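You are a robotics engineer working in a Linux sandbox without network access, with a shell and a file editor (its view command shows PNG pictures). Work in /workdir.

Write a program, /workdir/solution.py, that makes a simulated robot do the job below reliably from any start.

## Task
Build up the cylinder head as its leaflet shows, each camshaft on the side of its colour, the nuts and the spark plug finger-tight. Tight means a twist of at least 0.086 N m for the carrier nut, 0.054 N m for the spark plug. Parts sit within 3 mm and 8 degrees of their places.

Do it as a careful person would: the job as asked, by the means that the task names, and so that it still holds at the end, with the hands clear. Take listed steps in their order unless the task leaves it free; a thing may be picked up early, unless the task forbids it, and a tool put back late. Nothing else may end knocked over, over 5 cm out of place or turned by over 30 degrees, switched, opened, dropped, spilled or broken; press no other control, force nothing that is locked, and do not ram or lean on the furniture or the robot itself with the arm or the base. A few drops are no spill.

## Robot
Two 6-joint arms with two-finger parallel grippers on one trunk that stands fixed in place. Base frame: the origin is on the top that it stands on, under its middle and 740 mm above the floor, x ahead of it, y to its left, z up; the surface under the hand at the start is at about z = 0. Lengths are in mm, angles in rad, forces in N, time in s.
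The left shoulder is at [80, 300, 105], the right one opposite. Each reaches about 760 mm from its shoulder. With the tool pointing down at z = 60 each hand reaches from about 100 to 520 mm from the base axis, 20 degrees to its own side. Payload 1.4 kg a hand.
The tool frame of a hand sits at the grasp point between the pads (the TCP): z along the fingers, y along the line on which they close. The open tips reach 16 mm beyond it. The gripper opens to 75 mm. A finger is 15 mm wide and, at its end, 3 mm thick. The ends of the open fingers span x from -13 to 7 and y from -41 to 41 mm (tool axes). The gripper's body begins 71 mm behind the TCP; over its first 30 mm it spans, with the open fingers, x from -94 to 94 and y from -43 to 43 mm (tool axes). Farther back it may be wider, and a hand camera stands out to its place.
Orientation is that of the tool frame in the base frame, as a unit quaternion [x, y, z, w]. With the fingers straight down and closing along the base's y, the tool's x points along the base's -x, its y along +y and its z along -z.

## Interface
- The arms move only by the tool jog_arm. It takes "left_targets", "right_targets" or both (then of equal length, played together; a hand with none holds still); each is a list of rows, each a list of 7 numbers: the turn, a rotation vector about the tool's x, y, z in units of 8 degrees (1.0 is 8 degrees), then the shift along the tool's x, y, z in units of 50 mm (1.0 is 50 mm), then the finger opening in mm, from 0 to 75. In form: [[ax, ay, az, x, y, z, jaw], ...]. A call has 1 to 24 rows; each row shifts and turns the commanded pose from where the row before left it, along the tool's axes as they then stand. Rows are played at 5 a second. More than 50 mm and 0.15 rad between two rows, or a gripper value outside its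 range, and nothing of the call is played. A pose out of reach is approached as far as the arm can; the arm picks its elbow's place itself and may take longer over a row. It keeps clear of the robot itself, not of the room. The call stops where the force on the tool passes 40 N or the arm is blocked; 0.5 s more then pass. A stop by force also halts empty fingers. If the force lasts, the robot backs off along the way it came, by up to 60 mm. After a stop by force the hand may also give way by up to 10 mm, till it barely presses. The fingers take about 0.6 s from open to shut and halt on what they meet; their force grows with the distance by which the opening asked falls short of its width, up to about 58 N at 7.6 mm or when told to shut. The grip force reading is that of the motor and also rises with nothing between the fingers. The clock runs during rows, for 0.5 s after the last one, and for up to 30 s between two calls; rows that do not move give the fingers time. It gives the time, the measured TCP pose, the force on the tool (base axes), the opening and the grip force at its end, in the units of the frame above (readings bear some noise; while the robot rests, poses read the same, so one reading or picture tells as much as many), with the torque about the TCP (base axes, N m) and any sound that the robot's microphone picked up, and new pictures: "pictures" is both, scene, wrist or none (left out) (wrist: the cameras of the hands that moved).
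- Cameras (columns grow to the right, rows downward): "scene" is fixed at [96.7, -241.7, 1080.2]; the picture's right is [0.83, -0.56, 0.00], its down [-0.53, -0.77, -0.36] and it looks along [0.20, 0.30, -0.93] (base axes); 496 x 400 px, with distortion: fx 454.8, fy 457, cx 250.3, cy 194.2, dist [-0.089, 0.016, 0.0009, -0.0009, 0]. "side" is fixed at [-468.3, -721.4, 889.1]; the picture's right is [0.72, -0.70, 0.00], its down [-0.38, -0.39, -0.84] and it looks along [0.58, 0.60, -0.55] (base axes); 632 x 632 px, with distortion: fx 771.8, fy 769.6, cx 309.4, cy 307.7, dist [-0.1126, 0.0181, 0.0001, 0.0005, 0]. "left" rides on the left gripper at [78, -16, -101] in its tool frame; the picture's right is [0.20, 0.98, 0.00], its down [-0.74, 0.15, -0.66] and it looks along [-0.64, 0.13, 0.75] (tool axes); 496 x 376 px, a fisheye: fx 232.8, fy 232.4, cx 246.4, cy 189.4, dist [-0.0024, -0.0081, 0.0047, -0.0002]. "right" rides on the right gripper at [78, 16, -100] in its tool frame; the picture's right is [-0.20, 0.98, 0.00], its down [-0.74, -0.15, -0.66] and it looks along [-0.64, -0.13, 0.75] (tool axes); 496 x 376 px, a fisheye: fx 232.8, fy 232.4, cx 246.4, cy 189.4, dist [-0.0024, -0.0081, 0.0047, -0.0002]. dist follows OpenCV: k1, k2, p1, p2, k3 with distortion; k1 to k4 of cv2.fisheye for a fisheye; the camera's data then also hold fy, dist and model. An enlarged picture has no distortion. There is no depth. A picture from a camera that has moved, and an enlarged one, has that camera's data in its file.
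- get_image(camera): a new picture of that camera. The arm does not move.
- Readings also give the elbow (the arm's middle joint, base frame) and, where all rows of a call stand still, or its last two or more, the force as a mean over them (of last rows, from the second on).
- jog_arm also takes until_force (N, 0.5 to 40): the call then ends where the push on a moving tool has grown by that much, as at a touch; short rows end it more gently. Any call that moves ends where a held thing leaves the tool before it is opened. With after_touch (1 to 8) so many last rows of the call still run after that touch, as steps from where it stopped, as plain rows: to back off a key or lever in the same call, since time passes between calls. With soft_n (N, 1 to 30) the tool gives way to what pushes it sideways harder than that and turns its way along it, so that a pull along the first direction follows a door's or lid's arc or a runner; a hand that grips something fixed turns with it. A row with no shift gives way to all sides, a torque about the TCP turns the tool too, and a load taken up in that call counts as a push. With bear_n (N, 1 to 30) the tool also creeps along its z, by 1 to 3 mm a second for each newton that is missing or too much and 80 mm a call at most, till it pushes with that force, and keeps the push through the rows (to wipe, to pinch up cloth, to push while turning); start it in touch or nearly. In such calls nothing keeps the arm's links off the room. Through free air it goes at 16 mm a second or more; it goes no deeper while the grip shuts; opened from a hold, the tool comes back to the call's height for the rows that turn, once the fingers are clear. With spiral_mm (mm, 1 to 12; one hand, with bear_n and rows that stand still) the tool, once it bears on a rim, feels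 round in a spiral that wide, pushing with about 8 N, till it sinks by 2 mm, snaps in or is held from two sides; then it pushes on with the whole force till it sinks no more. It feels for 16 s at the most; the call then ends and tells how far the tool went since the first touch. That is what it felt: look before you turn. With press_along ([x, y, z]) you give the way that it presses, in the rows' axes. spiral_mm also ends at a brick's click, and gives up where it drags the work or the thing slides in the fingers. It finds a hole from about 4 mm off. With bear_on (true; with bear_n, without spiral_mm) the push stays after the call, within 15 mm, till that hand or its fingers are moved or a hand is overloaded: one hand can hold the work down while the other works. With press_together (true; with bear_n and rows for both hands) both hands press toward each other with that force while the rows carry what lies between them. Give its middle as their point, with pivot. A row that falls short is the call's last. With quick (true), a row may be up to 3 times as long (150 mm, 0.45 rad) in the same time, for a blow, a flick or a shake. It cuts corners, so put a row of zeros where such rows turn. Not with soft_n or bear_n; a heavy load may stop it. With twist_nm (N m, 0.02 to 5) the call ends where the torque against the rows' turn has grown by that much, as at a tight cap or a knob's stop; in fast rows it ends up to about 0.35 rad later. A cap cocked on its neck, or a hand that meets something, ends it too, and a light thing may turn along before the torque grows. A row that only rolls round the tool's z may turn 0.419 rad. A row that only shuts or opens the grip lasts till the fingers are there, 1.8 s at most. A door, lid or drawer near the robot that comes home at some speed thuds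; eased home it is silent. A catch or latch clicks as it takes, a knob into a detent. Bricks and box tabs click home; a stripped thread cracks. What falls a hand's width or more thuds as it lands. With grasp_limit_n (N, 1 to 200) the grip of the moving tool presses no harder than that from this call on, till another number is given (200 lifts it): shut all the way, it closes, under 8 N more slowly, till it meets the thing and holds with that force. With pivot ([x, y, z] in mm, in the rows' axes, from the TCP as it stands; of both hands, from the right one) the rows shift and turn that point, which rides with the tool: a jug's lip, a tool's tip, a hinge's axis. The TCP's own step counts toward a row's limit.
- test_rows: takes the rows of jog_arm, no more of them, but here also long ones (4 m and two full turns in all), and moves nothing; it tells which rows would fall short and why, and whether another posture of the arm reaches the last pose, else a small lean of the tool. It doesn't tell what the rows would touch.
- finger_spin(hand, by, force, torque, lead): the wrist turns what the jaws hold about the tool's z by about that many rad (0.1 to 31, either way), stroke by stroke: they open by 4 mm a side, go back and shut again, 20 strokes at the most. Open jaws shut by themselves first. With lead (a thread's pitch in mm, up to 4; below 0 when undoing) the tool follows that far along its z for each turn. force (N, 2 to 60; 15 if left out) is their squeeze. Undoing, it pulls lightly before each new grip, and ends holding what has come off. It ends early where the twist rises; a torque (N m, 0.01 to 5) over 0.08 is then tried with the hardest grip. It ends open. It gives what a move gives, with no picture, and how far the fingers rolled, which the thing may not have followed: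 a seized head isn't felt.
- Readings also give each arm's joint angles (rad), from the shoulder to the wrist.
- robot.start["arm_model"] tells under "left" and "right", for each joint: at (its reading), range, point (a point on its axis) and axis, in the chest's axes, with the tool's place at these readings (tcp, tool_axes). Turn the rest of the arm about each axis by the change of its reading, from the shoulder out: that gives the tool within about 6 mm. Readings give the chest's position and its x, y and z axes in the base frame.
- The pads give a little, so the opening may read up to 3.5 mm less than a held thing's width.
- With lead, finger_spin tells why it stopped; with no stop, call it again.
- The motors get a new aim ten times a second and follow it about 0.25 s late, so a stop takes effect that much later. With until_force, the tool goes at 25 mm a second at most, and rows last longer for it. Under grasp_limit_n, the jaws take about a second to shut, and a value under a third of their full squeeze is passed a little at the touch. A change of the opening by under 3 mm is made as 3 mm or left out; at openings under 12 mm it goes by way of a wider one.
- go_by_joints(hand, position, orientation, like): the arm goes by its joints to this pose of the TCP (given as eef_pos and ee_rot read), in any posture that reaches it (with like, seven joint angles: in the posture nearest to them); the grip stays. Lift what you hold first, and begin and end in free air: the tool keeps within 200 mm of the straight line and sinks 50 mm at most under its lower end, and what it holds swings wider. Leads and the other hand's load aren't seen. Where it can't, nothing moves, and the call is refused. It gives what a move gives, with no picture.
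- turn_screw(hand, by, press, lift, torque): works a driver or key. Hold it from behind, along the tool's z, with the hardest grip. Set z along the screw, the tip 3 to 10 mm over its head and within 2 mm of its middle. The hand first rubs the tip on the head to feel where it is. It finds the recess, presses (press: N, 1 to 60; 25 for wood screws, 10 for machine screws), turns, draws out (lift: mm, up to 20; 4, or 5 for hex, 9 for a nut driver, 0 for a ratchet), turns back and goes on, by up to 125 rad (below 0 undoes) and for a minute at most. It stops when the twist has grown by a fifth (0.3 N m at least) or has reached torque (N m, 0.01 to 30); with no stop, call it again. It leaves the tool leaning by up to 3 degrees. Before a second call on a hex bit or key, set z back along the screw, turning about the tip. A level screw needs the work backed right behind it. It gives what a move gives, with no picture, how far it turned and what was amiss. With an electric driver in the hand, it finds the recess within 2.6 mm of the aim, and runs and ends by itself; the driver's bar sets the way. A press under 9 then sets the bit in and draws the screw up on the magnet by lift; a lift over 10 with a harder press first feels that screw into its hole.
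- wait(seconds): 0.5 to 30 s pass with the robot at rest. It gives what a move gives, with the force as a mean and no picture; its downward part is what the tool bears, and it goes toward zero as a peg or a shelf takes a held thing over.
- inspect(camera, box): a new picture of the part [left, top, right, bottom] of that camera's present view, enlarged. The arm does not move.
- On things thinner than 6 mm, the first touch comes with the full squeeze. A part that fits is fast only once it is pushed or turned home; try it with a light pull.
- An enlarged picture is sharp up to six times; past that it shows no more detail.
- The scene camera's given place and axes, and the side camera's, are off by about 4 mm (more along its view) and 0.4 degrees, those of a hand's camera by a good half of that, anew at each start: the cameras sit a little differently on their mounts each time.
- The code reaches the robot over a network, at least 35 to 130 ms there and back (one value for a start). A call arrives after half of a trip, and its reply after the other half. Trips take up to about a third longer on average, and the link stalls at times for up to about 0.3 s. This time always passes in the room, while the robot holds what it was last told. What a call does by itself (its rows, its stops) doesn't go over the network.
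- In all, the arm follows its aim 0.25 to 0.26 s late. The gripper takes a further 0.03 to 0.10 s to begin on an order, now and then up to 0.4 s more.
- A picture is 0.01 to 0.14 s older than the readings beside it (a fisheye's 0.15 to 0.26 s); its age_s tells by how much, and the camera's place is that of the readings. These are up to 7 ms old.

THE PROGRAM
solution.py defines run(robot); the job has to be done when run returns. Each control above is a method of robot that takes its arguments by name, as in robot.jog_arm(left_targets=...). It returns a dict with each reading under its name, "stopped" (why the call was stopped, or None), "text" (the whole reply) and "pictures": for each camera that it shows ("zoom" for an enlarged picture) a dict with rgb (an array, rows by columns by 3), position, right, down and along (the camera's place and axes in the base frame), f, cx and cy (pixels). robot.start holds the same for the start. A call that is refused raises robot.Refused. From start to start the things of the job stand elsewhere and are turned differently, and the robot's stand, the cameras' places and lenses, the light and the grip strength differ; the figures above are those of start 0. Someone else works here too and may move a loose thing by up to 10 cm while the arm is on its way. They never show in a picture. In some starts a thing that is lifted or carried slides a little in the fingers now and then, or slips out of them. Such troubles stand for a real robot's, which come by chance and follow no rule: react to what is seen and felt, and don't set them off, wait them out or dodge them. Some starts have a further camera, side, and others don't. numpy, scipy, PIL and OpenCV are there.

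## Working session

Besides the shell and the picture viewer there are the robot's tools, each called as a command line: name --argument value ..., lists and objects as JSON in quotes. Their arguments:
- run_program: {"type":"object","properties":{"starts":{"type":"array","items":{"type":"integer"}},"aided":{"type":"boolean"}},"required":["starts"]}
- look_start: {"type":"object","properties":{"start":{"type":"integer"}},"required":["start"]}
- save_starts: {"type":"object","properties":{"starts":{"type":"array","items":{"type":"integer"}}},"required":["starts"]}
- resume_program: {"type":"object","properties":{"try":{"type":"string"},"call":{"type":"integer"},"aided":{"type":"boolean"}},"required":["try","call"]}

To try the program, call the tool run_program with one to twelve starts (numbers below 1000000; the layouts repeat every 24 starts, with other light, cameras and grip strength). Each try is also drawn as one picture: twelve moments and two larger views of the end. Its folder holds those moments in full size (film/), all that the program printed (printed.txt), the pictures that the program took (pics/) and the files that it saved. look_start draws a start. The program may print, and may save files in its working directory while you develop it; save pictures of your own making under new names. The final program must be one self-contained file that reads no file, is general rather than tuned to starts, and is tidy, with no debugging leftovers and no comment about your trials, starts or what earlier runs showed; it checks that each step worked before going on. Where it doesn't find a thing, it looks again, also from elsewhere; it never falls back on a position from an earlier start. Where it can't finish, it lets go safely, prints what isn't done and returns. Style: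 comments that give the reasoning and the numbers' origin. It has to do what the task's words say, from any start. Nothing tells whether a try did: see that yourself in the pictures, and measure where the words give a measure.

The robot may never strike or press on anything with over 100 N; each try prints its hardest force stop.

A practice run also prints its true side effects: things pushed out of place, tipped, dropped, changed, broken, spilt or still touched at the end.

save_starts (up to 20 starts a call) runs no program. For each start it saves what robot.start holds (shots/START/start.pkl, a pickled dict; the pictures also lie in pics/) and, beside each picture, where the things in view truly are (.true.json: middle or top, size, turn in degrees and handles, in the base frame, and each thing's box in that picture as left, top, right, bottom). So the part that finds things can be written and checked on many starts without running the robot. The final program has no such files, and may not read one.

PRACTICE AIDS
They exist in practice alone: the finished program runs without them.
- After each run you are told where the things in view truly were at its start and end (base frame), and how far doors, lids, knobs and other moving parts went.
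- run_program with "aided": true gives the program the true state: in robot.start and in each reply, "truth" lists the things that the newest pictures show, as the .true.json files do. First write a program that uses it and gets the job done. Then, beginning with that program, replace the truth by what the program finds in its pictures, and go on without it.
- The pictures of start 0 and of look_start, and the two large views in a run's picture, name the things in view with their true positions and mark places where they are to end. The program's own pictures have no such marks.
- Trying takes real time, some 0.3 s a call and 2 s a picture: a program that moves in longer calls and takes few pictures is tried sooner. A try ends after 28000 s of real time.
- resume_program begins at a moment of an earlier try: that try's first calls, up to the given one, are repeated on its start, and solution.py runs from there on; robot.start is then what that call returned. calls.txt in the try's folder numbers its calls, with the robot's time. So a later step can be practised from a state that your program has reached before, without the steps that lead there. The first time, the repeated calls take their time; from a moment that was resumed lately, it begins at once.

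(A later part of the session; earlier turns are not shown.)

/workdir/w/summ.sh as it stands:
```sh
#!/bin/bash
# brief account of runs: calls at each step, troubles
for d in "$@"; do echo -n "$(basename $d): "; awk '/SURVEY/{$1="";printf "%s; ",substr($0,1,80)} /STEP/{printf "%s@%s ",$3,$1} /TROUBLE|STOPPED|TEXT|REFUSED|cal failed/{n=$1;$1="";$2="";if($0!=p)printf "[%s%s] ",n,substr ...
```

run_program --starts '[120,121,122,123,124,125,126,127,128,129]'

```text
start 120: the program ran to its end; ended at 2223 s after 1108 calls; force stops 0; side effects: none; picture: runs/054_start120/film.png
truly, at the start (base frame, mm): blue inlet camshaft middle [490.0, 107.0, 18.0], turned -109.0 degrees; red exhaust camshaft middle [371.0, 313.0, 34.0], turned -95.0 degrees; bucket tappet middle [577.0, 384.0, 11.0], turned 123.0 degrees; bucket tappet middle [173.0, 110.0, 11.0], turned 6.0 degrees; bucket tappet middle [214.0, 401.0, 11.0], turned 178.0 degrees; bucket tappet middle [278.0, 384.0, 11.0], turned -106.0 degrees; dowel pin middle [321.0, -3.0, 12.0], turned -107.0 degrees; cam carrier middle [637.0, -156.0, 9.0], turned -88.0 degrees; dowel pin middle [255.0, -98.0, 12.0], turned -17.0 degrees; cam carrier middle [162.0, -38.0, 9.0], turned -27.0 degrees; carrier nut middle [162.0, -196.0, 6.0], turned -83.0 degrees; carrier nut middle [248.0, 128.0, 6.0], turned -142.0 degrees; carrier nut middle [407.0, -32.0, 6.0], turned -116.0 degrees; carrier nut middle [202.0, 233.0, 6.0], turned 136.0 degrees; spark plug middle [498.0, -82.0, 48.0], turned -101.0 degrees; double sliding gear middle [370.0, -330.0, 29.0], turned -90.0 degrees
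truly, at the end (base frame, mm): blue inlet camshaft middle [402.0, 138.0, 98.0], turned -90.0 degrees; red exhaust camshaft middle [326.0, 139.0, 98.0], turned -90.0 degrees; bucket tappet middle [327.0, 149.0, 73.0], turned 33.0 degrees; bucket tappet middle [403.0, 111.0, 73.0], turned 141.0 degrees; bucket tappet middle [327.0, 110.0, 73.0], turned 178.0 degrees; bucket tappet middle [403.0, 149.0, 73.0], turned 149.0 degrees; cam carrier middle [365.0, 183.0, 107.0], turned 90.0 degrees; dowel pin middle [365.0, 182.0, 99.0], turned 29.0 degrees; cam carrier middle [365.0, 79.0, 107.0], turned 90.0 degrees; carrier nut middle [304.0, 78.0, 122.0], turned 4.0 degrees; carrier nut middle [304.0, 182.0, 122.0], turned -116.0 degrees; carrier nut middle [426.0, 78.0, 122.0], turned -116.0 degrees; carrier nut middle [426.0, 182.0, 122.0], turned -176.0 degrees; spark plug middle [365.0, 130.0, 99.0], turned -32.0 degrees
END ok 15 calls 1108 real 1773 cpu 149

start 121: the program ran to its end; ended at 2617 s after 1313 calls; force stops 0; side effects: none; picture: runs/054_start121/film.png
truly, at the start (base frame, mm): blue inlet camshaft middle [439.0, 273.0, 34.0], turned -92.0 degrees; red exhaust camshaft middle [355.0, 276.0, 34.0], turned -92.0 degrees; bucket tappet middle [511.0, 327.0, 11.0], turned 85.0 degrees; bucket tappet middle [388.0, 384.0, 11.0], turned -6.0 degrees; bucket tappet middle [158.0, 44.0, 11.0], turned -123.0 degrees; bucket tappet middle [232.0, 30.0, 11.0], turned 144.0 degrees; dowel pin middle [503.0, -171.0, 12.0], turned -22.0 degrees; cam carrier middle [352.0, -60.0, 9.0], turned -104.0 degrees; dowel pin middle [209.0, 75.0, 12.0], turned -25.0 degrees; cam carrier middle [578.0, -214.0, 9.0], turned -100.0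 degrees; carrier nut middle [120.0, -155.0, 6.0], turned -93.0 degrees; carrier nut middle [321.0, -202.0, 6.0], turned 37.0 degrees; carrier nut middle [494.0, 11.0, 6.0], turned 157.0 degrees; carrier nut middle [175.0, 250.0, 6.0], turned -19.0 degrees; spark plug middle [484.0, -130.0, 48.0], turned -91.0 degrees; large golden gear middle [377.0, -285.0, 19.0], turned -90.0 degrees
truly, at the end (base frame, mm): blue inlet camshaft middle [403.0, 88.0, 98.0], turned -90.0 degrees; red exhaust camshaft middle [326.0, 88.0, 98.0], turned -90.0 degrees; bucket tappet middle [403.0, 99.0, 73.0], turned 10.0 degrees; bucket tappet middle [327.0, 99.0, 73.0], turned -126.0 degrees; bucket tappet middle [327.0, 61.0, 73.0], turned -92.0 degrees; bucket tappet middle [403.0, 61.0, 73.0], turned -51.0 degrees; dowel pin middle [365.0, 132.0, 99.0], turned -6.0 degrees; cam carrier middle [365.0, 29.0, 107.0], turned -90.0 degrees; dowel pin middle [365.0, 28.0, 99.0], turned 66.0 degrees; cam carrier middle [365.0, 133.0, 107.0], turned 90.0 degrees; carrier nut middle [304.0, 28.0, 122.0], turned 4.0 degrees; carrier nut middle [426.0, 132.0, 122.0], turned 124.0 degrees; carrier nut middle [426.0, 28.0, 122.0], turned -116.0 degrees; carrier nut middle [304.0, 132.0, 122.0], turned -56.0 degrees; spark plug middle [365.0, 80.0, 99.0], turned -13.0 degrees
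END ok 15 calls 1313 real 1998 cpu 191

start 122: the program ran to its end; ended at 2245 s after 1147 calls; force stops 0; side effects: none; picture: runs/054_start122/film.png
truly, at the start (base frame, mm): blue inlet camshaft middle [353.0, 529.0, 34.0], turned -92.0 degrees; red exhaust camshaft middle [269.0, 532.0, 34.0], turned -92.0 degrees; bucket tappet middle [446.0, 319.0, 11.0], turned 4.0 degrees; bucket tappet middle [199.0, 478.0, 11.0], turned -165.0 degrees; bucket tappet middle [158.0, 535.0, 11.0], turned -59.0 degrees; bucket tappet middle [435.0, 543.0, 11.0], turned -24.0 degrees; dowel pin middle [333.0, 407.0, 22.0], turned -141.0 degrees; cam carrier middle [161.0, 372.0, 9.0], turned 173.0 degrees; dowel pin middle [442.0, 205.0, 12.0], turned -92.0 degrees; cam carrier middle [328.0, 233.0, 9.0], turned -90.0 degrees; carrier nut middle [189.0, 236.0, 6.0], turned -136.0 degrees; carrier nut middle [311.0, 95.0, 6.0], turned 51.0 degrees; carrier nut middle [269.0, 156.0, 6.0], turned -64.0 degrees; carrier nut middle [184.0, 95.0, 6.0], turned -34.0 degrees; spark plug middle [402.0, 88.0, 48.0], turned -111.0 degrees; gearbox mainshaft middle [315.0, -250.0, 104.0], turned -90.0 degrees
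truly, at the end (base frame, mm): blue inlet camshaft middle [352.0, 338.0, 98.0], turned -90.0 degrees; red exhaust camshaft middle [277.0, 337.0, 98.0], turned -90.0 degrees; bucket tappet middle [353.0, 311.0, 73.0], turned 109.0 degrees; bucket tappet middle [352.0, 349.0, 73.0], turned 45.0 degrees; bucket tappet middle [277.0, 311.0, 73.0], turned -165.0 degrees; bucket tappet middle [277.0, 349.0, 73.0], turned -8.0 degrees; dowel pin middle [315.0, 278.0, 99.0], turned -156.0 degrees; cam carrier middle [315.0, 382.0, 107.0], turned 90.0 degrees; dowel pin middle [315.0, 382.0, 99.0], turned -78.0 degrees; cam carrier middle [315.0, 278.0, 107.0], turned -90.0 degrees; carrier nut middle [254.0, 382.0, 122.0], turned -26.0 degrees; carrier nut middle [376.0, 382.0, 122.0], turned 109.0 degrees; carrier nut middle [376.0, 278.0, 122.0], turned 79.0 degrees; carrier nut middle [254.0, 278.0, 122.0], turned 50.0 degrees; spark plug middle [315.0, 330.0, 99.0], turned -18.0 degrees; end cover middle [245.0, -610.0, 14.0], turned -90.0 degrees
END ok 15 calls 1147 real 1753 cpu 133

start 123: the program ran to its end; ended at 2387 s after 1234 calls; force stops 0; side effects: none; picture: runs/054_start123/film.png
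truly, at the start (base frame, mm): blue inlet camshaft middle [503.0, 256.0, 34.0], turned -93.0 degrees; red exhaust camshaft middle [420.0, 260.0, 34.0], turned -93.0 degrees; bucket tappet middle [203.0, 308.0, 11.0], turned -31.0 degrees; bucket tappet middle [163.0, 31.0, 11.0], turned -132.0 degrees; bucket tappet middle [124.0, 155.0, 11.0], turned 88.0 degrees; bucket tappet middle [245.0, 180.0, 11.0], turned 91.0 degrees; dowel pin middle [354.0, -58.0, 12.0], turned -30.0 degrees; cam carrier middle [241.0, 29.0, 9.0], turned 25.0 degrees; dowel pin middle [379.0, -183.0, 12.0], turned 134.0 degrees; cam carrier middle [352.0, -124.0, 9.0], turned 72.0 degrees; carrier nut middle [218.0, -120.0, 6.0], turned 82.0 degrees; carrier nut middle [409.0, -41.0, 6.0], turned 83.0 degrees; carrier nut middle [117.0, -109.0, 6.0], turned 81.0 degrees; carrier nut middle [248.0, -170.0, 6.0], turned 20.0 degrees; spark plug middle [477.0, -133.0, 48.0], turned -110.0 degrees; large golden gear middle [377.0, -285.0, 19.0], turned -90.0 degrees
truly, at the end (base frame, mm): blue inlet camshaft middle [402.0, 88.0, 98.0], turned -90.0 degrees; red exhaust camshaft middle [326.0, 89.0, 98.0], turned -90.0 degrees; bucket tappet middle [327.0, 99.0, 73.0], turned -77.0 degrees; bucket tappet middle [403.0, 99.0, 73.0], turned -147.0 degrees; bucket tappet middle [327.0, 61.0, 73.0], turned 164.0 degrees; bucket tappet middle [403.0, 61.0, 73.0], turned 106.0 degrees; dowel pin middle [365.0, 28.0, 99.0], turned 14.0 degrees; cam carrier middle [365.0, 29.0, 107.0], turned 90.0 degrees; cam carrier middle [365.0, 132.0, 107.0], turned 90.0 degrees; carrier nut middle [304.0, 132.0, 122.0], turned -176.0 degrees; carrier nut middle [426.0, 28.0, 122.0], turned 64.0 degrees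; carrier nut middle [304.0, 28.0, 122.0], turned 168.0 degrees; carrier nut middle [426.0, 132.0, 122.0], turned 64.0 degrees; spark plug middle [365.0, 80.0, 99.0], turned -32.0 degrees
END ok 15 calls 1234 real 1883 cpu 149

start 124: the program ran to its end; ended at 2809 s after 1435 calls; force stops 0; side effects: none; picture: runs/054_start124/film.png
truly, at the start (base frame, mm): blue inlet camshaft middle [510.0, 280.0, 34.0], turned -90.0 degrees; red exhaust camshaft middle [189.0, 2.0, 18.0], turned -176.0 degrees; bucket tappet middle [239.0, 286.0, 11.0], turned -106.0 degrees; bucket tappet middle [122.0, 140.0, 11.0], turned -95.0 degrees; bucket tappet middle [241.0, 195.0, 11.0], turned 108.0 degrees; bucket tappet middle [162.0, 277.0, 11.0], turned -129.0 degrees; dowel pin middle [372.0, -184.0, 12.0], turned 7.0 degrees; cam carrier middle [291.0, -101.0, 9.0], turned -125.0 degrees; dowel pin middle [520.0, 157.0, 12.0], turned -54.0 degrees; cam carrier middle [500.0, 18.0, 9.0], turned -18.0 degrees; carrier nut middle [537.0, -213.0, 6.0], turned 51.0 degrees; carrier nut middle [532.0, -126.0, 6.0], turned 19.0 degrees; carrier nut middle [345.0, 194.0, 6.0], turned -3.0 degrees; carrier nut middle [188.0, -115.0, 6.0], turned 138.0 degrees; spark plug middle [459.0, -168.0, 48.0], turned -94.0 degrees; large golden gear middle [377.0, -285.0, 19.0], turned -90.0 degrees
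truly, at the end (base frame, mm): blue inlet camshaft middle [403.0, 88.0, 98.0], turned -90.0 degrees; red exhaust camshaft middle [326.0, 89.0, 98.0], turned -90.0 degrees; bucket tappet middle [403.0, 99.0, 73.0], turned 164.0 degrees; bucket tappet middle [327.0, 61.0, 73.0], turned 25.0 degrees; bucket tappet middle [403.0, 60.0, 73.0], turned 153.0 degrees; bucket tappet middle [327.0, 99.0, 73.0], turned -160.0 degrees; dowel pin middle [365.0, 132.0, 99.0], turned 22.0 degrees; cam carrier middle [365.0, 132.0, 107.0], turned -90.0 degrees; dowel pin middle [365.0, 28.0, 99.0], turned -10.0 degrees; cam carrier middle [365.0, 28.0, 107.0], turned 90.0 degrees; carrier nut middle [304.0, 28.0, 122.0], turned 139.0 degrees; carrier nut middle [426.0, 132.0, 122.0], turned 54.0 degrees; carrier nut middle [426.0, 28.0, 122.0], turned 64.0 degrees; carrier nut middle [304.0, 132.0, 122.0], turned -116.0 degrees; spark plug middle [365.0, 80.0, 99.0], turned -30.0 degrees
END ok 15 calls 1435 real 2155 cpu 232

start 125: the program ran to its end; ended at 2324 s after 1141 calls; force stops 0; side effects: none; picture: runs/054_start125/film.png
truly, at the start (base frame, mm): blue inlet camshaft middle [400.0, 419.0, 34.0], turned -91.0 degrees; red exhaust camshaft middle [180.0, 300.0, 18.0], turned -97.0 degrees; bucket tappet middle [213.0, 415.0, 11.0], turned -138.0 degrees; bucket tappet middle [476.0, 492.0, 11.0], turned 79.0 degrees; bucket tappet middle [453.0, 163.0, 11.0], turned -118.0 degrees; bucket tappet middle [242.0, 472.0, 11.0], turned 172.0 degrees; dowel pin middle [470.0, 318.0, 12.0], turned 66.0 degrees; cam carrier middle [215.0, 77.0, 9.0], turned -85.0 degrees; dowel pin middle [151.0, 203.0, 12.0], turned 153.0 degrees; cam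 carrier middle [46.0, 130.0, 9.0], turned 55.0 degrees; carrier nut middle [458.0, 94.0, 6.0], turned 88.0 degrees; carrier nut middle [394.0, 87.0, 6.0], turned 30.0 degrees; carrier nut middle [178.0, 159.0, 6.0], turned -13.0 degrees; carrier nut middle [340.0, 47.0, 6.0], turned 35.0 degrees; spark plug middle [459.0, -29.0, 48.0], turned -97.0 degrees; bronze bush middle [405.0, -238.0, 20.0], turned -90.0 degrees
truly, at the end (base frame, mm): blue inlet camshaft middle [353.0, 238.0, 98.0], turned -90.0 degrees; red exhaust camshaft middle [276.0, 237.0, 98.0], turned -90.0 degrees; bucket tappet middle [353.0, 250.0, 73.0], turned 87.0 degrees; bucket tappet middle [277.0, 249.0, 73.0], turned -11.0 degrees; bucket tappet middle [353.0, 211.0, 73.0], turned -45.0 degrees; bucket tappet middle [276.0, 211.0, 73.0], turned 97.0 degrees; dowel pin middle [315.0, 282.0, 99.0], turned 97.0 degrees; cam carrier middle [315.0, 179.0, 107.0], turned -90.0 degrees; dowel pin middle [315.0, 178.0, 99.0], turned -101.0 degrees; cam carrier middle [315.0, 282.0, 107.0], turned 90.0 degrees; carrier nut middle [376.0, 282.0, 122.0], turned -161.0 degrees; carrier nut middle [376.0, 178.0, 122.0], turned 69.0 degrees; carrier nut middle [254.0, 282.0, 122.0], turned 69.0 degrees; carrier nut middle [254.0, 178.0, 122.0], turned 79.0 degrees; spark plug middle [315.0, 230.0, 99.0], turned -16.0 degrees; end cover middle [245.0, -710.0, 14.0], turned -90.0 degrees
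END ok 15 calls 1141 real 1843 cpu 186

start 126: the program ran to its end; ended at 2555 s after 1271 calls; force stops 0; side effects: none; picture: runs/054_start126/film.png
truly, at the start (base frame, mm): blue inlet camshaft middle [433.0, 279.0, 34.0], turned -91.0 degrees; red exhaust camshaft middle [235.0, 288.0, 18.0], turned 104.0 degrees; bucket tappet middle [502.0, 213.0, 11.0], turned 17.0 degrees; bucket tappet middle [499.0, 155.0, 11.0], turned 86.0 degrees; bucket tappet middle [289.0, 336.0, 11.0], turned -21.0 degrees; bucket tappet middle [287.0, 237.0, 11.0], turned 110.0 degrees; dowel pin middle [252.0, -210.0, 12.0], turned 133.0 degrees; cam carrier middle [192.0, 114.0, 9.0], turned -121.0 degrees; dowel pin middle [342.0, -134.0, 12.0], turned -127.0 degrees; cam carrier middle [279.0, -94.0, 9.0], turned 11.0 degrees; carrier nut middle [347.0, -41.0, 6.0], turned 18.0 degrees; carrier nut middle [136.0, -95.0, 6.0], turned 103.0 degrees; carrier nut middle [495.0, 45.0, 6.0], turned 97.0 degrees; carrier nut middle [453.0, -64.0, 6.0], turned -127.0 degrees; spark plug middle [513.0, -126.0, 48.0], turned -87.0 degrees; large golden gear middle [377.0, -285.0, 19.0], turned -90.0 degrees
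truly, at the end (base frame, mm): blue inlet camshaft middle [402.0, 88.0, 98.0], turned -90.0 degrees; red exhaust camshaft middle [326.0, 88.0, 98.0], turned -90.0 degrees; bucket tappet middle [403.0, 99.0, 73.0], turned -43.0 degrees; bucket tappet middle [403.0, 61.0, 73.0], turned 86.0 degrees; bucket tappet middle [327.0, 99.0, 73.0], turned -80.0 degrees; bucket tappet middle [327.0, 61.0, 73.0], turned 155.0 degrees; cam carrier middle [365.0, 133.0, 107.0], turned -90.0 degrees; dowel pin middle [365.0, 28.0, 99.0], turned -127.0 degrees; cam carrier middle [365.0, 29.0, 107.0], turned 90.0 degrees; carrier nut middle [304.0, 132.0, 122.0], turned 64.0 degrees; carrier nut middle [304.0, 28.0, 122.0], turned -176.0 degrees; carrier nut middle [426.0, 28.0, 122.0], turned 174.0 degrees; carrier nut middle [426.0, 132.0, 122.0], turned -115.0 degrees; spark plug middle [365.0, 80.0, 99.0], turned -30.0 degrees
END ok 15 calls 1271 real 2029 cpu 219

start 127: the program ran to its end; ended at 2601 s after 1322 calls; force stops 0; side effects: none; picture: runs/054_start127/film.png
truly, at the start (base frame, mm): blue inlet camshaft middle [493.0, 71.0, 18.0], turned 104.0 degrees; red exhaust camshaft middle [398.0, 259.0, 34.0], turned -89.0 degrees; bucket tappet middle [231.0, 222.0, 11.0], turned -71.0 degrees; bucket tappet middle [251.0, 356.0, 11.0], turned -137.0 degrees; bucket tappet middle [315.0, 214.0, 11.0], turned -86.0 degrees; bucket tappet middle [282.0, 268.0, 11.0], turned -176.0 degrees; dowel pin middle [560.0, -204.0, 12.0], turned -165.0 degrees; cam carrier middle [158.0, 45.0, 9.0], turned -8.0 degrees; dowel pin middle [253.0, -185.0, 12.0], turned 96.0 degrees; cam carrier middle [353.0, -119.0, 9.0], turned -67.0 degrees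; carrier nut middle [374.0, -33.0, 6.0], turned -54.0 degrees; carrier nut middle [515.0, -48.0, 6.0], turned 28.0 degrees; carrier nut middle [533.0, 89.0, 6.0], turned -1.0 degrees; carrier nut middle [154.0, -62.0, 6.0], turned -132.0 degrees; spark plug middle [473.0, -172.0, 48.0], turned -83.0 degrees; large golden gear middle [377.0, -285.0, 19.0], turned -90.0 degrees
truly, at the end (base frame, mm): blue inlet camshaft middle [402.0, 88.0, 98.0], turned -90.0 degrees; red exhaust camshaft middle [326.0, 89.0, 98.0], turned -90.0 degrees; bucket tappet middle [326.0, 61.0, 73.0], turned -41.0 degrees; bucket tappet middle [327.0, 99.0, 73.0], turned 148.0 degrees; bucket tappet middle [403.0, 61.0, 73.0], turned -11.0 degrees; bucket tappet middle [403.0, 99.0, 73.0], turned 93.0 degrees; cam carrier middle [365.0, 133.0, 107.0], turned 90.0 degrees; dowel pin middle [365.0, 28.0, 99.0], turned 126.0 degrees; cam carrier middle [365.0, 27.0, 107.0], turned -90.0 degrees; carrier nut middle [426.0, 28.0, 122.0], turned -56.0 degrees; carrier nut middle [426.0, 132.0, 122.0], turned 124.0 degrees; carrier nut middle [304.0, 132.0, 122.0], turned 63.0 degrees; carrier nut middle [304.0, 28.0, 122.0], turned -71.0 degrees; spark plug middle [365.0, 80.0, 99.0], turned -31.0 degrees
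END ok 15 calls 1322 real 1958 cpu 166

start 128: the program ran to its end; ended at 2667 s after 1344 calls; force stops 0; side effects: none; picture: runs/054_start128/film.png
truly, at the start (base frame, mm): blue inlet camshaft middle [408.0, 583.0, 34.0], turned -91.0 degrees; red exhaust camshaft middle [142.0, 580.0, 18.0], turned -123.0 degrees; bucket tappet middle [129.0, 415.0, 11.0], turned -154.0 degrees; bucket tappet middle [532.0, 572.0, 11.0], turned 158.0 degrees; bucket tappet middle [486.0, 642.0, 11.0], turned 162.0 degrees; bucket tappet middle [248.0, 385.0, 11.0], turned 170.0 degrees; dowel pin middle [267.0, 134.0, 12.0], turned 27.0 degrees; cam carrier middle [384.0, 229.0, 9.0], turned 112.0 degrees; cam carrier middle [161.0, 182.0, 9.0], turned 156.0 degrees; carrier nut middle [568.0, 97.0, 6.0], turned 92.0 degrees; carrier nut middle [536.0, 148.0, 6.0], turned -67.0 degrees; carrier nut middle [423.0, 139.0, 6.0], turned 51.0 degrees; carrier nut middle [243.0, 283.0, 6.0], turned -54.0 degrees; spark plug middle [487.0, 142.0, 48.0], turned -90.0 degrees; gearbox mainshaft middle [365.0, -200.0, 104.0], turned -90.0 degrees; black gear middle [377.0, -415.0, 19.0], turned -90.0 degrees
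truly, at the end (base frame, mm): blue inlet camshaft middle [404.0, 388.0, 98.0], turned -90.0 degrees; red exhaust camshaft middle [328.0, 389.0, 98.0], turned -90.0 degrees; bucket tappet middle [327.0, 361.0, 73.0], turned 72.0 degrees; bucket tappet middle [403.0, 399.0, 73.0], turned 83.0 degrees; bucket tappet middle [327.0, 399.0, 73.0], turned -152.0 degrees; bucket tappet middle [403.0, 361.0, 73.0], turned -157.0 degrees; dowel pin middle [365.0, 432.0, 99.0], turned 60.0 degrees; cam carrier middle [365.0, 328.0, 107.0], turned 90.0 degrees; cam carrier middle [365.0, 432.0, 107.0], turned -90.0 degrees; carrier nut middle [304.0, 328.0, 122.0], turned 170.0 degrees; carrier nut middle [426.0, 432.0, 122.0], turned -37.0 degrees; carrier nut middle [304.0, 432.0, 122.0], turned 80.0 degrees; carrier nut middle [426.0, 328.0, 122.0], turned 79.0 degrees; spark plug middle [365.0, 380.0, 99.0], turned 14.0 degrees
END ok 15 calls 1344 real 2234 cpu 314

start 129: the program ran to its end; ended at 2284 s after 1135 calls; force stops 0; side effects: none; picture: runs/054_start129/film.png
truly, at the start (base frame, mm): blue inlet camshaft middle [452.0, 285.0, 34.0], turned -90.0 degrees; red exhaust camshaft middle [368.0, 285.0, 34.0], turned -90.0 degrees; bucket tappet middle [313.0, 243.0, 11.0], turned -104.0 degrees; bucket tappet middle [536.0, 183.0, 11.0], turned 98.0 degrees; bucket tappet middle [128.0, 242.0, 11.0], turned 97.0 degrees; bucket tappet middle [515.0, 336.0, 11.0], turned 86.0 degrees; dowel pin middle [236.0, 129.0, 12.0], turned -93.0 degrees; cam carrier middle [318.0, -116.0, 9.0], turned 133.0 degrees; dowel pin middle [515.0, 24.0, 12.0], turned 154.0 degrees; cam carrier middle [267.0, 226.0, 9.0], turned 176.0 degrees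; carrier nut middle [269.0, -24.0, 6.0], turned 0.0 degrees; carrier nut middle [522.0, -8.0, 6.0], turned 1.0 degrees; carrier nut middle [157.0, 78.0, 6.0], turned 109.0 degrees; carrier nut middle [547.0, -192.0, 6.0], turned 139.0 degrees; spark plug middle [426.0, -123.0, 48.0], turned -101.0 degrees; large golden gear middle [377.0, -285.0, 19.0], turned -90.0 degrees
truly, at the end (base frame, mm): blue inlet camshaft middle [403.0, 89.0, 98.0], turned -90.0 degrees; red exhaust camshaft middle [326.0, 88.0, 98.0], turned -90.0 degrees; bucket tappet middle [403.0, 99.0, 73.0], turned -179.0 degrees; bucket tappet middle [403.0, 61.0, 73.0], turned 84.0 degrees; bucket tappet middle [327.0, 61.0, 73.0], turned 156.0 degrees; bucket tappet middle [327.0, 99.0, 73.0], turned 42.0 degrees; dowel pin middle [365.0, 132.0, 99.0], turned -33.0 degrees; cam carrier middle [365.0, 28.0, 107.0], turned 90.0 degrees; dowel pin middle [365.0, 28.0, 99.0], turned -114.0 degrees; cam carrier middle [365.0, 132.0, 107.0], turned -90.0 degrees; carrier nut middle [426.0, 132.0, 122.0], turned 4.0 degrees; carrier nut middle [426.0, 28.0, 122.0], turned 4.0 degrees; carrier nut middle [304.0, 132.0, 122.0], turned -176.0 degrees; carrier nut middle [304.0, 28.0, 122.0], turned -161.0 degrees; spark plug middle [365.0, 80.0, 99.0], turned -18.0 degrees
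END ok 15 calls 1135 real 1768 cpu 148
```

```bash
cd /workdir; w/summ.sh runs/054*; for r in runs/054*; do echo "$r: $(grep -E 'confirm cam' $r/log.txt | awk '{print $NF}' | tr '\n' ' ')"; done
```

```text
054_start120:  SURVEY 120 err [0. 5.] max 3 [' rest 0.44', 'stand 0.69'] missed []; 0@60 1@100 2@140 3@176 4@211 5@371 6@401 7@429 8@462 9@492 10@538 (relay) 11@611 12@731 13@852 [856  the nut is not where it was] 14@982  FINAL {} END ok
054_start121:  SURVEY 121 err [2. 0.] max 3 [' rest 0.45', 'stand 0.67'] missed []; 0@73 1@114 2@143 3@195 4@234 5@390 6@429 7@471 8@522 9@554 10@601 [609  the carrier is not where it was] +(relay) 11@752 12@903 13@1019 14@1169  FINAL {} END ok
054_start122:  SURVEY 122 err [ 1. -9.] max 2 [' rest 0.51', 'stand 0.71'] missed []; 0@60 1@100 2@133 3@185 4@224 5@379 6@434 7@466 8@495 9@531 10@579 11@626 12@771 13@891 14@1024  FINAL {} END ok
054_start123:  SURVEY 123 err [ 5. -7.] max 2 [' rest 0.45', 'stand 0.76'] missed []; 0@61 1@103 2@144 3@198 4@240 5@411 6@447 7@497 8@536 9@571 10@605 11@661 12@818 13@948 14@1089  FINAL {} END ok
054_start124:  SURVEY 124 err [ 5. -4.] max 2 [' rest 0.55', 'stand 0.72'] missed []; 0@62 [89  the tappet did not go in] 1@121 2@161 3@196 [223  left hand out of reach, approached as far ] [223  the fingers landed on something by the tap] 4@271 5@444 6@481 7@528 [542  stopped in row 10 (left hand): the held th] [542  heard: thud] [542  the left arm was stopped: stopped in row 1] 8@622 (relay) (relay) 9@732 10@810 11@845 12@1022 13@1152 14@1290  FINAL {} END ok
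054_start125:  SURVEY 125 err [-1. 7.] max 1 [' rest 0.69', 'stand 0.64'] missed []; 0@61 1@97 2@129 3@170 4@203 5@350 6@381 7@421 [435  stopped in row 7 (left hand): the held thi] [435  the left arm was stopped: stopped in row 7] (relay) 8@515 9@546 10@588 11@627 12@757 13@874 14@1006  FINAL {} END ok
054_start126:  SURVEY 126 err [5. 3.] max 3 [' rest 0.60', 'stand 0.74'] missed []; 0@61 1@92 2@136 3@166 4@197 5@344 6@391 7@446 8@483 (relay) (relay) (relay) (relay) 9@656 10@688 11@731 12@887 13@1007 14@1132  FINAL {} END ok
054_start127:  SURVEY 127 err [-8. -4.] max 6 [' rest 0.55', 'stand 0.71'] missed []; 0@71 1@113 2@141 3@171 4@202 5@383 6@428 7@467 (relay) 8@553 9@581 10@651 (relay) 11@750 12@905 [909  the nut is not where it was] 13@1029 14@1174  FINAL {} END ok
054_start128:  SURVEY 128 err [7. 6.] max 3 [' rest 0.62', 'stand 0.75'] missed []; 0@59 [64  the tappet is not where it was] 1@101 2@150 3@193 4@239 5@380 6@411 7@440 [457  stopped in row 10 (left hand): the held th] [457  heard: thud] [457  the left arm was stopped: stopped in row 1] (relay) (relay) 8@622 9@660 10@697 11@752 12@894 13@1006 [1170  the nut did not screw home] [1183  stopped in row 12 (left hand): the held th] [1183  the left arm was stopped: stopped in row 1] 14@1208  FINAL {} END ok
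054_start129:  SURVEY 129 err [-2. -2.] max 1 [' rest 0.48', 'stand 0.72'] missed []; 0@62 [65  the tappet is not where it was] 1@95 2@123 3@159 4@193 5@364 6@401 7@429 8@487 9@531 10@571 11@616 12@750 13@874 14@997  FINAL {} END ok
runs/054_start120: 4.23 2.78 
runs/054_start121: 3.22 2.17 
runs/054_start122: 3.18 1.58 
runs/054_start123: 2.99 3.32 
runs/054_start124: 3.29 3.64 
runs/054_start125: 3.38 1.91 
runs/054_start126: 2.89 3.03 
runs/054_start127: 2.90 2.59 
runs/054_start128: 8.43 2.45 1.48 
runs/054_start129: 3.84 2.92 
```

View /workdir/runs/054_start124/film.png

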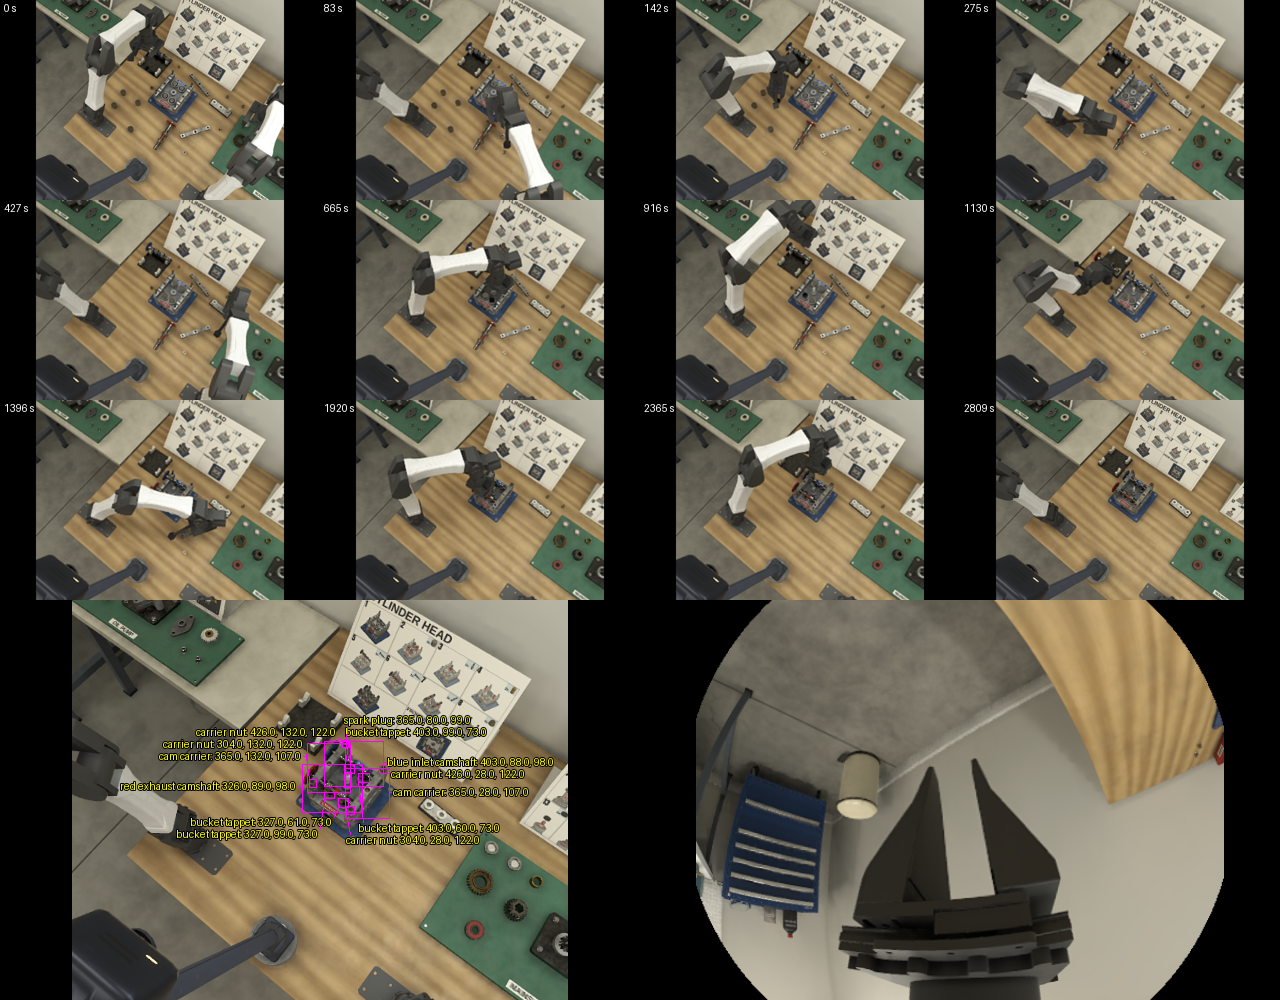

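```bash
cd /workdir; awk '$1>=1006 && $1<=1210' runs/054_start128/log.txt | grep -vE "^[0-9]+ +head " | cut -c1-170 | awk 'NR<40 || NR>75'
```

```text
1006    part 0.81 [-0.5 -0.46 0.62] [0.02 -0.04 -39.12] 
1006   confirm nut [0.09 -0.14 0.35] 0.04
1006 SNAP clock 1949 real 1758 cpu 295 rss 275
1006 STEP 13 nut
1006  fetch nut [544. 156. 5.] left grasp 1 2.17 6.82
1010    part 0.80 [3.22 1.81 2.54] [0.02 -0.04 8.05] 
1010  fetch nut [548. 158. 5.] left grasp 1 2.19 6.90
1013    part 0.78 [-1.04 -1.2 2.6 ] [0.02 -0.01 1.24] 
1023    part 0.80 [0.31 1.47 -0.71] [-0.01 -0.09 -1.42] 
1028    grasp [0.82 -0.1 1.01] gap 12.20 52.30
1029    load [0. 0. 0. 0. 0. 0.]
1030    loose 0.78 0.78 [0.31 0.07 -0.26 0. -0.15 -0.03]
1030    held 0.78 0.56 12.20 [-0.52 0.05 -0.77 0.1 -0.12 0.46] 
1030  deliver seat 4.53 120.00 -0.07
1034    loose 0.78 0.83 [-0.08 -0.08 0.1 -0.01 0. 2.19]
1034    held 0.78 0.80 12.20 [-0.05 -0.03 0.08 -0.23 -0.1 -0.93] 
1044    aim [0.42 0.35 1.01] [-0.97 -0.19 -0. ]
1055    aim [-0.09 -0.34 0.42] [-1.58 0.33 1.47]
1056     dip 0.40 [-1.04 -1.84 1.71] 
1057     z -3.10 [-0.89 -1.76 1.98] [1.7, 1.1, 2.8] 
1058     z -6.60 [-0.55 -1.41 1.33] [1.1, -0.7, 6.9] 
1059    unload [-0.42 14.9 -28.91 10.29 1.3 6.78] [-3.54 -4.06 -3.85 0.35 -0.78 2.66]
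1061    risen [-3.28 1.06 21.32]
1063    part 0.88 [0.41 0.97 -0.4 ] [-0.13 -0. -0.59] 
1063   confirm nut [-0.2 -0.32 7.56] 0.77
1063  tighten left grasp 1 6.29 120.00
1076     turn 0 7.56 120.00 [1.8 -2.37 0.02] M 0.12 gap 14.10
1083     turn 1 7.14 120.00 [0.85 -1.92 3.33] M 0.07 gap 12.20
1086     turn 2 6.73 120.00 [1.43 -2.47 -0.47] M 0.06 gap 14.10
1090     turn 3 6.31 120.00 [0.32 -1.35 0.55] M 0.10 gap 12.20
1094    part 0.81 [0.04 -1.83 0.96] [0.12 -0.14 1.35] 
1094   height [0.17 0.01 5.24]
1095     turn 4 5.24 120.00 [1.83 -3.16 1.25] M 0.09 gap 12.20
1098     turn 5 4.82 120.00 [1.12 -2.07 1.09] M 0.03 gap 12.20
1102     turn 6 4.40 120.00 [1.29 -2.39 1.12] M 0.11 gap 12.20
1106     turn 7 3.99 120.00 [1.61 -2.5 0.95] M 0.03 gap 12.20
1110     turn 8 3.57 120.00 [0.6 -2.4 0.84] M 0.05 gap 12.20
1114    part 0.84 [-0.07 -1.76 1.5 ] [0.02 -0.12 -2.25] 
1114   height [0.06 0.02 3.09]
1170 TROUBLE the nut did not screw home
1171  tighten left grasp 1 6.27 120.00
1183 STOPPED stopped in row 12 (left hand): the held thing left the tool; the commanded pose is now the measured one
1183 TROUBLE the left arm was stopped: stopped in row 12 (left hand): the held thing left the tool; the commanded pose is now the measured one
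1187  tighten left grasp 1 6.58 120.00
1198     turn 0 1.74 120.00 [-0.02 -1.41 0.04] M 0.32 gap 13.70
1203     turn 1 1.32 120.00 [-1.74 0.65 -0.16] M 0.36 gap 13.70
1208    part 0.88 [-0.67 0.2 -0.2 ] [-0.03 0.13 22.37] 
1208   confirm nut [-0.23 -0.24 0.1 ] 0.14
1208 SNAP clock 2363 real 2035 cpu 306 rss 275
1208 STEP 14 nut
1208  fetch nut [578. 104. 6.] left grasp 2 2.92 4.67
```

```bash
cd /workdir; awk '$1>=483 && $1<=660' runs/054_start126/log.txt | grep -E "fetch|deliver|TROUBLE|part|grasp|held" | cut -c1-170; echo; awk '$1>=196 && $1<=240' runs/054_start124/log.txt | cut -c1-170 | head -40
```

```text
483    part 0.66 [-0.01 -0.03 -0.48] [-0.08 -0.76 0.07] 
484  fetch camshaft [239. 291. 18.] left grasp 144 0.90 2.57
488    part 0.62 [-4.45 -0.63 -2.17] [-0.52 -126.36 0.89] 
489  fetch camshaft [234. 290. 16.] left grasp 292 1.19 38.32
493    part 0.62 [3.37 0.2 0.29] [-0.05 -0.03 -0.18] 
495    part 0.65 [-0.21 0.33 -0.1 ] [0.05 0.12 -0.17] 
499    grasp [0.56 -0.1 -0.24] gap 27.60 56.30
501    held 0.67 0.37 27.60 [-1.24 -0.12 -0.05 -1.7 -0.34 0.75] 
501  deliver [438. 276. 34.] 2.86 0.00 -96.00
504    part 0.72 [-1.22 -1.31 -0.6 ] [0.17 -0.07 0.54] 
505    held 0.65 0.62 27.60 [-0.11 0.05 0.28 1. -0.17 0.21] 
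519  fetch camshaft [437. 266. 34.] left grasp 244 1.56 32.59
522    part 0.63 [-1.04 1.1 0.15] [-0.53 2.11 0.73] 
525    part 0.65 [1.87 -0.85 0.35] [-0.05 0.36 0.01] 
536    grasp [0.23 0.14 -1.32] gap 33.80 56.00
538    held 0.69 0.63 33.70 [-0.06 -0.13 0.48 0.12 -0.28 -0.01] 
538  deliver [437. 275. 34.] 3.08 0.00 -35.93
541    part 0.41 [6.58 -0.87 -1.13] [0.08 7.04 -0.71] 
542    held 0.63 0.63 33.70 [-0.01 0.04 0.1 -0.21 0.1 0.11] 
559  fetch camshaft [437. 266. 34.] left grasp 192 1.37 12.56
563    part 0.64 [13.05 0.64 -2.31] [0.94 -46.11 1.14] 
563  fetch camshaft [450. 266. 32.] left grasp 232 1.53 31.54
567    part 0.65 [0.96 -0.56 1.97] [-0.2 0.19 -0.08] 
570    part 0.65 [0.27 -0.03 0.54] [-0.05 0.1 0.07] 
576    grasp [-0.57 -0.6 -0.65] gap 33.80 56.00
578    held 0.70 0.67 33.80 [0.15 -0.15 0.25 0.37 -0.01 0. ] 
578  deliver [353. 275. 34.] 2.35 0.00 -35.93
581    part 0.71 [15.99 1.47 -0.33] [0.01 0.16 1.68] 
582    held 0.70 0.72 33.80 [0.06 -0.03 -0.1 -0.21 0.04 0.05] 
596  fetch camshaft [369. 266. 34.] left grasp 196 1.09 12.72
599    part 0.65 [3.62 1.71 0.14] [-0.5 -3.95 0.44] 
601    part 0.67 [0.81 -0.83 -0.02] [-0.05 0.05 -0.19] 
604    grasp [-0.26 0.44 0.27] gap 27.50 55.60
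606    held 0.70 0.63 27.50 [-0.2 -0.2 0.25 0.53 -0.05 -0.63] 
606  deliver [369. 275. 34.] 1.29 0.00 -23.92
610    part 0.71 [2.98 2.01 -1.6 ] [0.41 0.25 -0.23] 
611    held 0.70 0.67 27.50 [-0.27 0.1 0.47 0.12 -0.35 0.08] 
623  fetch camshaft [372. 286. 34.] left grasp 157 1.50 3.16
627    part 0.63 [3.23 -1.25 -1.76] [0.02 0.89 0.13] 
630    part 0.64 [0.07 1.37 0.48] [0.11 -0.03 0.12] 
634    grasp [0.09 0.23 0.61] gap 27.40 55.60
636    held 0.63 0.34 27.50 [-0.79 -0.18 -0.2 -0.13 0.06 -0.3 ] 
636  deliver seat 1.61 0.00 -1.78
640    held 0.67 0.63 27.40 [-0.04 0.22 -0.03 -0.36 -0.08 -0.14] 
656    part 0.62 [-0.32 -0.48 0.13] [0.31 -0.38 -0.02] 
656  fetch carrier [284. -91. 9.] left grasp 1 1.55 4.52
659    part 0.73 [0.93 -2.69 1.42] [-0.11 -0.14 0.35] 

196    part 0.90 [-0.4 -0.31 -0.74] [0.23 -0.66 -0.01] 
196   confirm tappet [-0.17 0.11 0.38] 0.44
196 SNAP clock 315 real 372 cpu 59 rss 317
196 STEP 3 tappet
213  fetch tappet [169. 272. 11.] left grasp 0 0.88 3.79
217    part 0.87 [-1.27 2. -2.41] [0.1 0.05 -0. ] 
220    part 0.94 [-0.21 -0.18 0.17] [0.24 0.05 0. ] 
223 TEXT left hand out of reach, approached as far as the arm can: row 2 (row 2: the arm would meet the robot's body; short by 5.0 mm and 0.0 rad)
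223 TROUBLE the fingers landed on something by the tappet
240  fetch tappet [167. 274. 11.] left grasp 6 0.66 3.85
```

```bash
cd /workdir; awk '$1>=1114 && $1<=1210' runs/054_start128/log.txt | cut -c1-170; echo; awk '$1>=499 && $1<=600' runs/054_start126/log.txt | grep -E " z |risen|unload|deliver|fetch|part" | cut -c1-150
```

```text
1114    part 0.84 [-0.07 -1.76 1.5 ] [0.02 -0.12 -2.25] 
1114   height [0.06 0.02 3.09]
1115     turn 9 3.09 120.00 [1.74 -3.65 1.52] M 0.06 gap 12.20
1118     turn 10 2.67 120.00 [0.59 -1.95 1.23] M 0.05 gap 12.20
1121     turn 11 2.26 120.00 [1.29 -2.72 1.13] M 0.04 gap 12.20
1125     turn 12 1.84 120.00 [0.36 -1.84 1.17] M 0.07 gap 12.20
1128     turn 13 1.42 120.00 [-0.07 -1.42 0.77] M 0.06 gap 12.20
1131    head 0.75 207 [-0.22 0.41 -0.3 ]
1132    part 0.88 [-0.21 -1.35 1.27] [-0.04 -0.05 1.78] 
1132   height [-0.11 0.02 1.08]
1133     turn 14 1.08 15.00 [0.21 -0.73 1.25] M 0.05 gap 12.20
1134     turn 14 1.08 30.00 [0.35 -0.03 1.35] M 0.09 gap 12.20
1135     turn 14 1.08 45.00 [0.37 0.18 1.57] M 0.05 gap 12.20
1136     turn 14 1.08 60.00 [0.4 -0.53 0.64] M 0.08 gap 12.20
1137     turn 14 1.08 75.00 [0.37 -0.25 0.91] M 0.08 gap 12.20
1138     turn 14 1.08 90.00 [0.37 -1.12 0.78] M 0.04 gap 12.20
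1139     turn 14 1.08 105.00 [0.78 -1.74 0.64] M 0.04 gap 12.20
1140     turn 14 1.08 120.00 [0.13 -1.31 0.79] M 0.10 gap 12.20
1144     turn 15 0.66 15.00 [0.5 0.11 1.38] M 0.07 gap 12.20
1145     turn 15 0.66 30.00 [1.15 -0.61 1.49] M 0.06 gap 12.20
1146     turn 15 0.66 45.00 [1.12 0.27 1.7 ] M 0.10 gap 12.20
1147     turn 15 0.66 60.00 [0.97 -0.34 1.22] M 0.04 gap 12.20
1148     turn 15 0.66 75.00 [1.11 -0.7 0.84] M 0.10 gap 12.20
1149     turn 15 0.66 90.00 [1.28 -1.03 1.03] M 0.08 gap 12.20
1150     turn 15 0.66 105.00 [1.09 -1.21 1.26] M 0.08 gap 12.20
1151     turn 15 0.66 120.00 [0.96 -2.1 1.14] M 0.06 gap 12.20
1154     turn 16 0.25 15.00 [-0.3 0.14 1.29] M 0.07 gap 12.20
1155     turn 16 0.25 30.00 [0.02 -0.2 1.04] M 0.06 gap 12.20
1156     turn 16 0.25 45.00 [0.12 -0.52 1.16] M 0.08 gap 12.20
1157     turn 16 0.25 60.00 [0.11 -0.41 0.63] M 0.08 gap 12.20
1158     turn 16 0.25 75.00 [-0.18 -0.64 0.68] M 0.03 gap 12.20
1159     turn 16 0.25 90.00 [0.38 -0.92 0.75] M 0.05 gap 12.20
1160     turn 16 0.25 105.00 [0.29 -0.91 0.48] M 0.03 gap 12.20
1161     turn 16 0.25 120.00 [0.4 -1.32 0.77] M 0.07 gap 12.20
1164     turn 17 0.00 15.00 [0.44 -0.46 1.49] M 0.07 gap 12.20
1165     turn 17 0.00 30.00 [0.78 0.56 1.65] M 0.17 gap 12.20
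1166     turn 17 0.00 45.00 [0.39 0.77 1.54] M 0.35 gap 12.20
1169    head 0.72 159 [0.15 0.33 0.36]
1170    part 0.89 [-0.18 -0.17 1.98] [-0.03 -0.04 17.62] 
1170   confirm nut [0.02 0. 1.74] 0.05
1170 TROUBLE the nut did not screw home
1171  tighten left grasp 1 6.27 120.00
1174    head 0.70 462 [-0.16 -0.77 -0.04]
1183 STOPPED stopped in row 12 (left hand): the held thing left the tool; the commanded pose is now the measured one
1183 TROUBLE the left arm was stopped: stopped in row 12 (left hand): the held thing left the tool; the commanded pose is now the measured one
1187  tighten left grasp 1 6.58 120.00
1190    head 0.74 453 [-0.17 -0.29 0.02]
1198     turn 0 1.74 120.00 [-0.02 -1.41 0.04] M 0.32 gap 13.70
1203     turn 1 1.32 120.00 [-1.74 0.65 -0.16] M 0.36 gap 13.70
1206    head 0.39 254 [-0.31 -0.43 -1.02]
1207    head 0.70 475 [-0.36 0.56 0. ]
1208    part 0.88 [-0.67 0.2 -0.2 ] [-0.03 0.13 22.37] 
1208   confirm nut [-0.23 -0.24 0.1 ] 0.14
1208 SNAP clock 2363 real 2035 cpu 306 rss 275
1208 STEP 14 nut
1208  fetch nut [578. 104. 6.] left grasp 2 2.92 4.67

501  deliver [438. 276. 34.] 2.86 0.00 -96.00
504    part 0.72 [-1.22 -1.31 -0.6 ] [0.17 -0.07 0.54] 
512     z 12.50 [-1.22 0.29 12.79] [-0.4, 1.1, -1.6] 
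513     z 9.00 [-1.64 -0.27 8.5 ] [0.2, 0.1, -1.3] 
514     z 5.50 [-1.84 4.26 4.44] [-0.2, -0.8, -1.1] 
515     z 2.00 [-1.41 -1.76 1.84] [-0.1, 1.0, -0.2] 
516     z -1.50 [0.61 -0.14 1.24] [-3.5, -0.7, 0.1] 
517     z -5.00 [1.94 -0.33 1.64] [-3.8, -1.9, 1.8] 
517    unload [-4.97 -22.02 -22.39 -71.99 -9.47 11.46] [2.98 2.15 3.97 11.39 2.18 5.92]
519    risen [-28.53 2.28 21.77]
519  fetch camshaft [437. 266. 34.] left grasp 244 1.56 32.59
522    part 0.63 [-1.04 1.1 0.15] [-0.53 2.11 0.73] 
525    part 0.65 [1.87 -0.85 0.35] [-0.05 0.36 0.01] 
538  deliver [437. 275. 34.] 3.08 0.00 -35.93
541    part 0.41 [6.58 -0.87 -1.13] [0.08 7.04 -0.71] 
552     z 12.50 [-3.88 -0.22 7.26] [-0.6, 0.1, -1.1] 
553     z 9.00 [-0.86 -0.88 7.41] [1.3, 0.1, -1.4] 
554     z 5.50 [0.6 -0.84 7.6 ] [0.6, 0.5, -0.1] 
555     z 2.00 [1.8 -0.48 7.18] [-1.2, 0.0, 2.0] 
556     z -1.50 [5.31 -0.33 6.99] [-0.7, -0.9, 2.4] 
557     z -5.00 [7.24 -1.41 6.51] [-0.4, 0.3, 1.4] 
557    unload [2.49 -7.91 -12.11 -21.18 -0.19 3.5 ] [0.16 -1.52 -1.34 9.97 0.11 1.2 ]
559    risen [-28.02 -3.04 25.28]
559  fetch camshaft [437. 266. 34.] left grasp 192 1.37 12.56
563    part 0.64 [13.05 0.64 -2.31] [0.94 -46.11 1.14] 
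563  fetch camshaft [450. 266. 32.] left grasp 232 1.53 31.54
567    part 0.65 [0.96 -0.56 1.97] [-0.2 0.19 -0.08] 
570    part 0.65 [0.27 -0.03 0.54] [-0.05 0.1 0.07] 
578  deliver [353. 275. 34.] 2.35 0.00 -35.93
581    part 0.71 [15.99 1.47 -0.33] [0.01 0.16 1.68] 
590     z 12.50 [-0.45 0.96 13.36] [-0.7, -0.1, -1.6] 
591     z 9.00 [-0.25 1.88 7.84] [-0.1, 1.5, -3.2] 
592     z 5.50 [-0.62 2.04 6.07] [-1.6, 1.5, -1.0] 
593     z 2.00 [1.75 -0.28 4.73] [-0.5, 1.5, -1.7] 
594     z -1.50 [4.18 0.8 2.54] [2.4, -0.8, -2.3] 
594    unload [7.13 -14.12 -21.42 -67.61 -10.48 20.68] [-0.49 -8.6 0.89 10.12 6.29 -1.75]
596    risen [-26.77 -3. 29.04]
596  fetch camshaft [369. 266. 34.] left grasp 196 1.09 12.72
599    part 0.65 [3.62 1.71 0.14] [-0.5 -3.95 0.44] 
```

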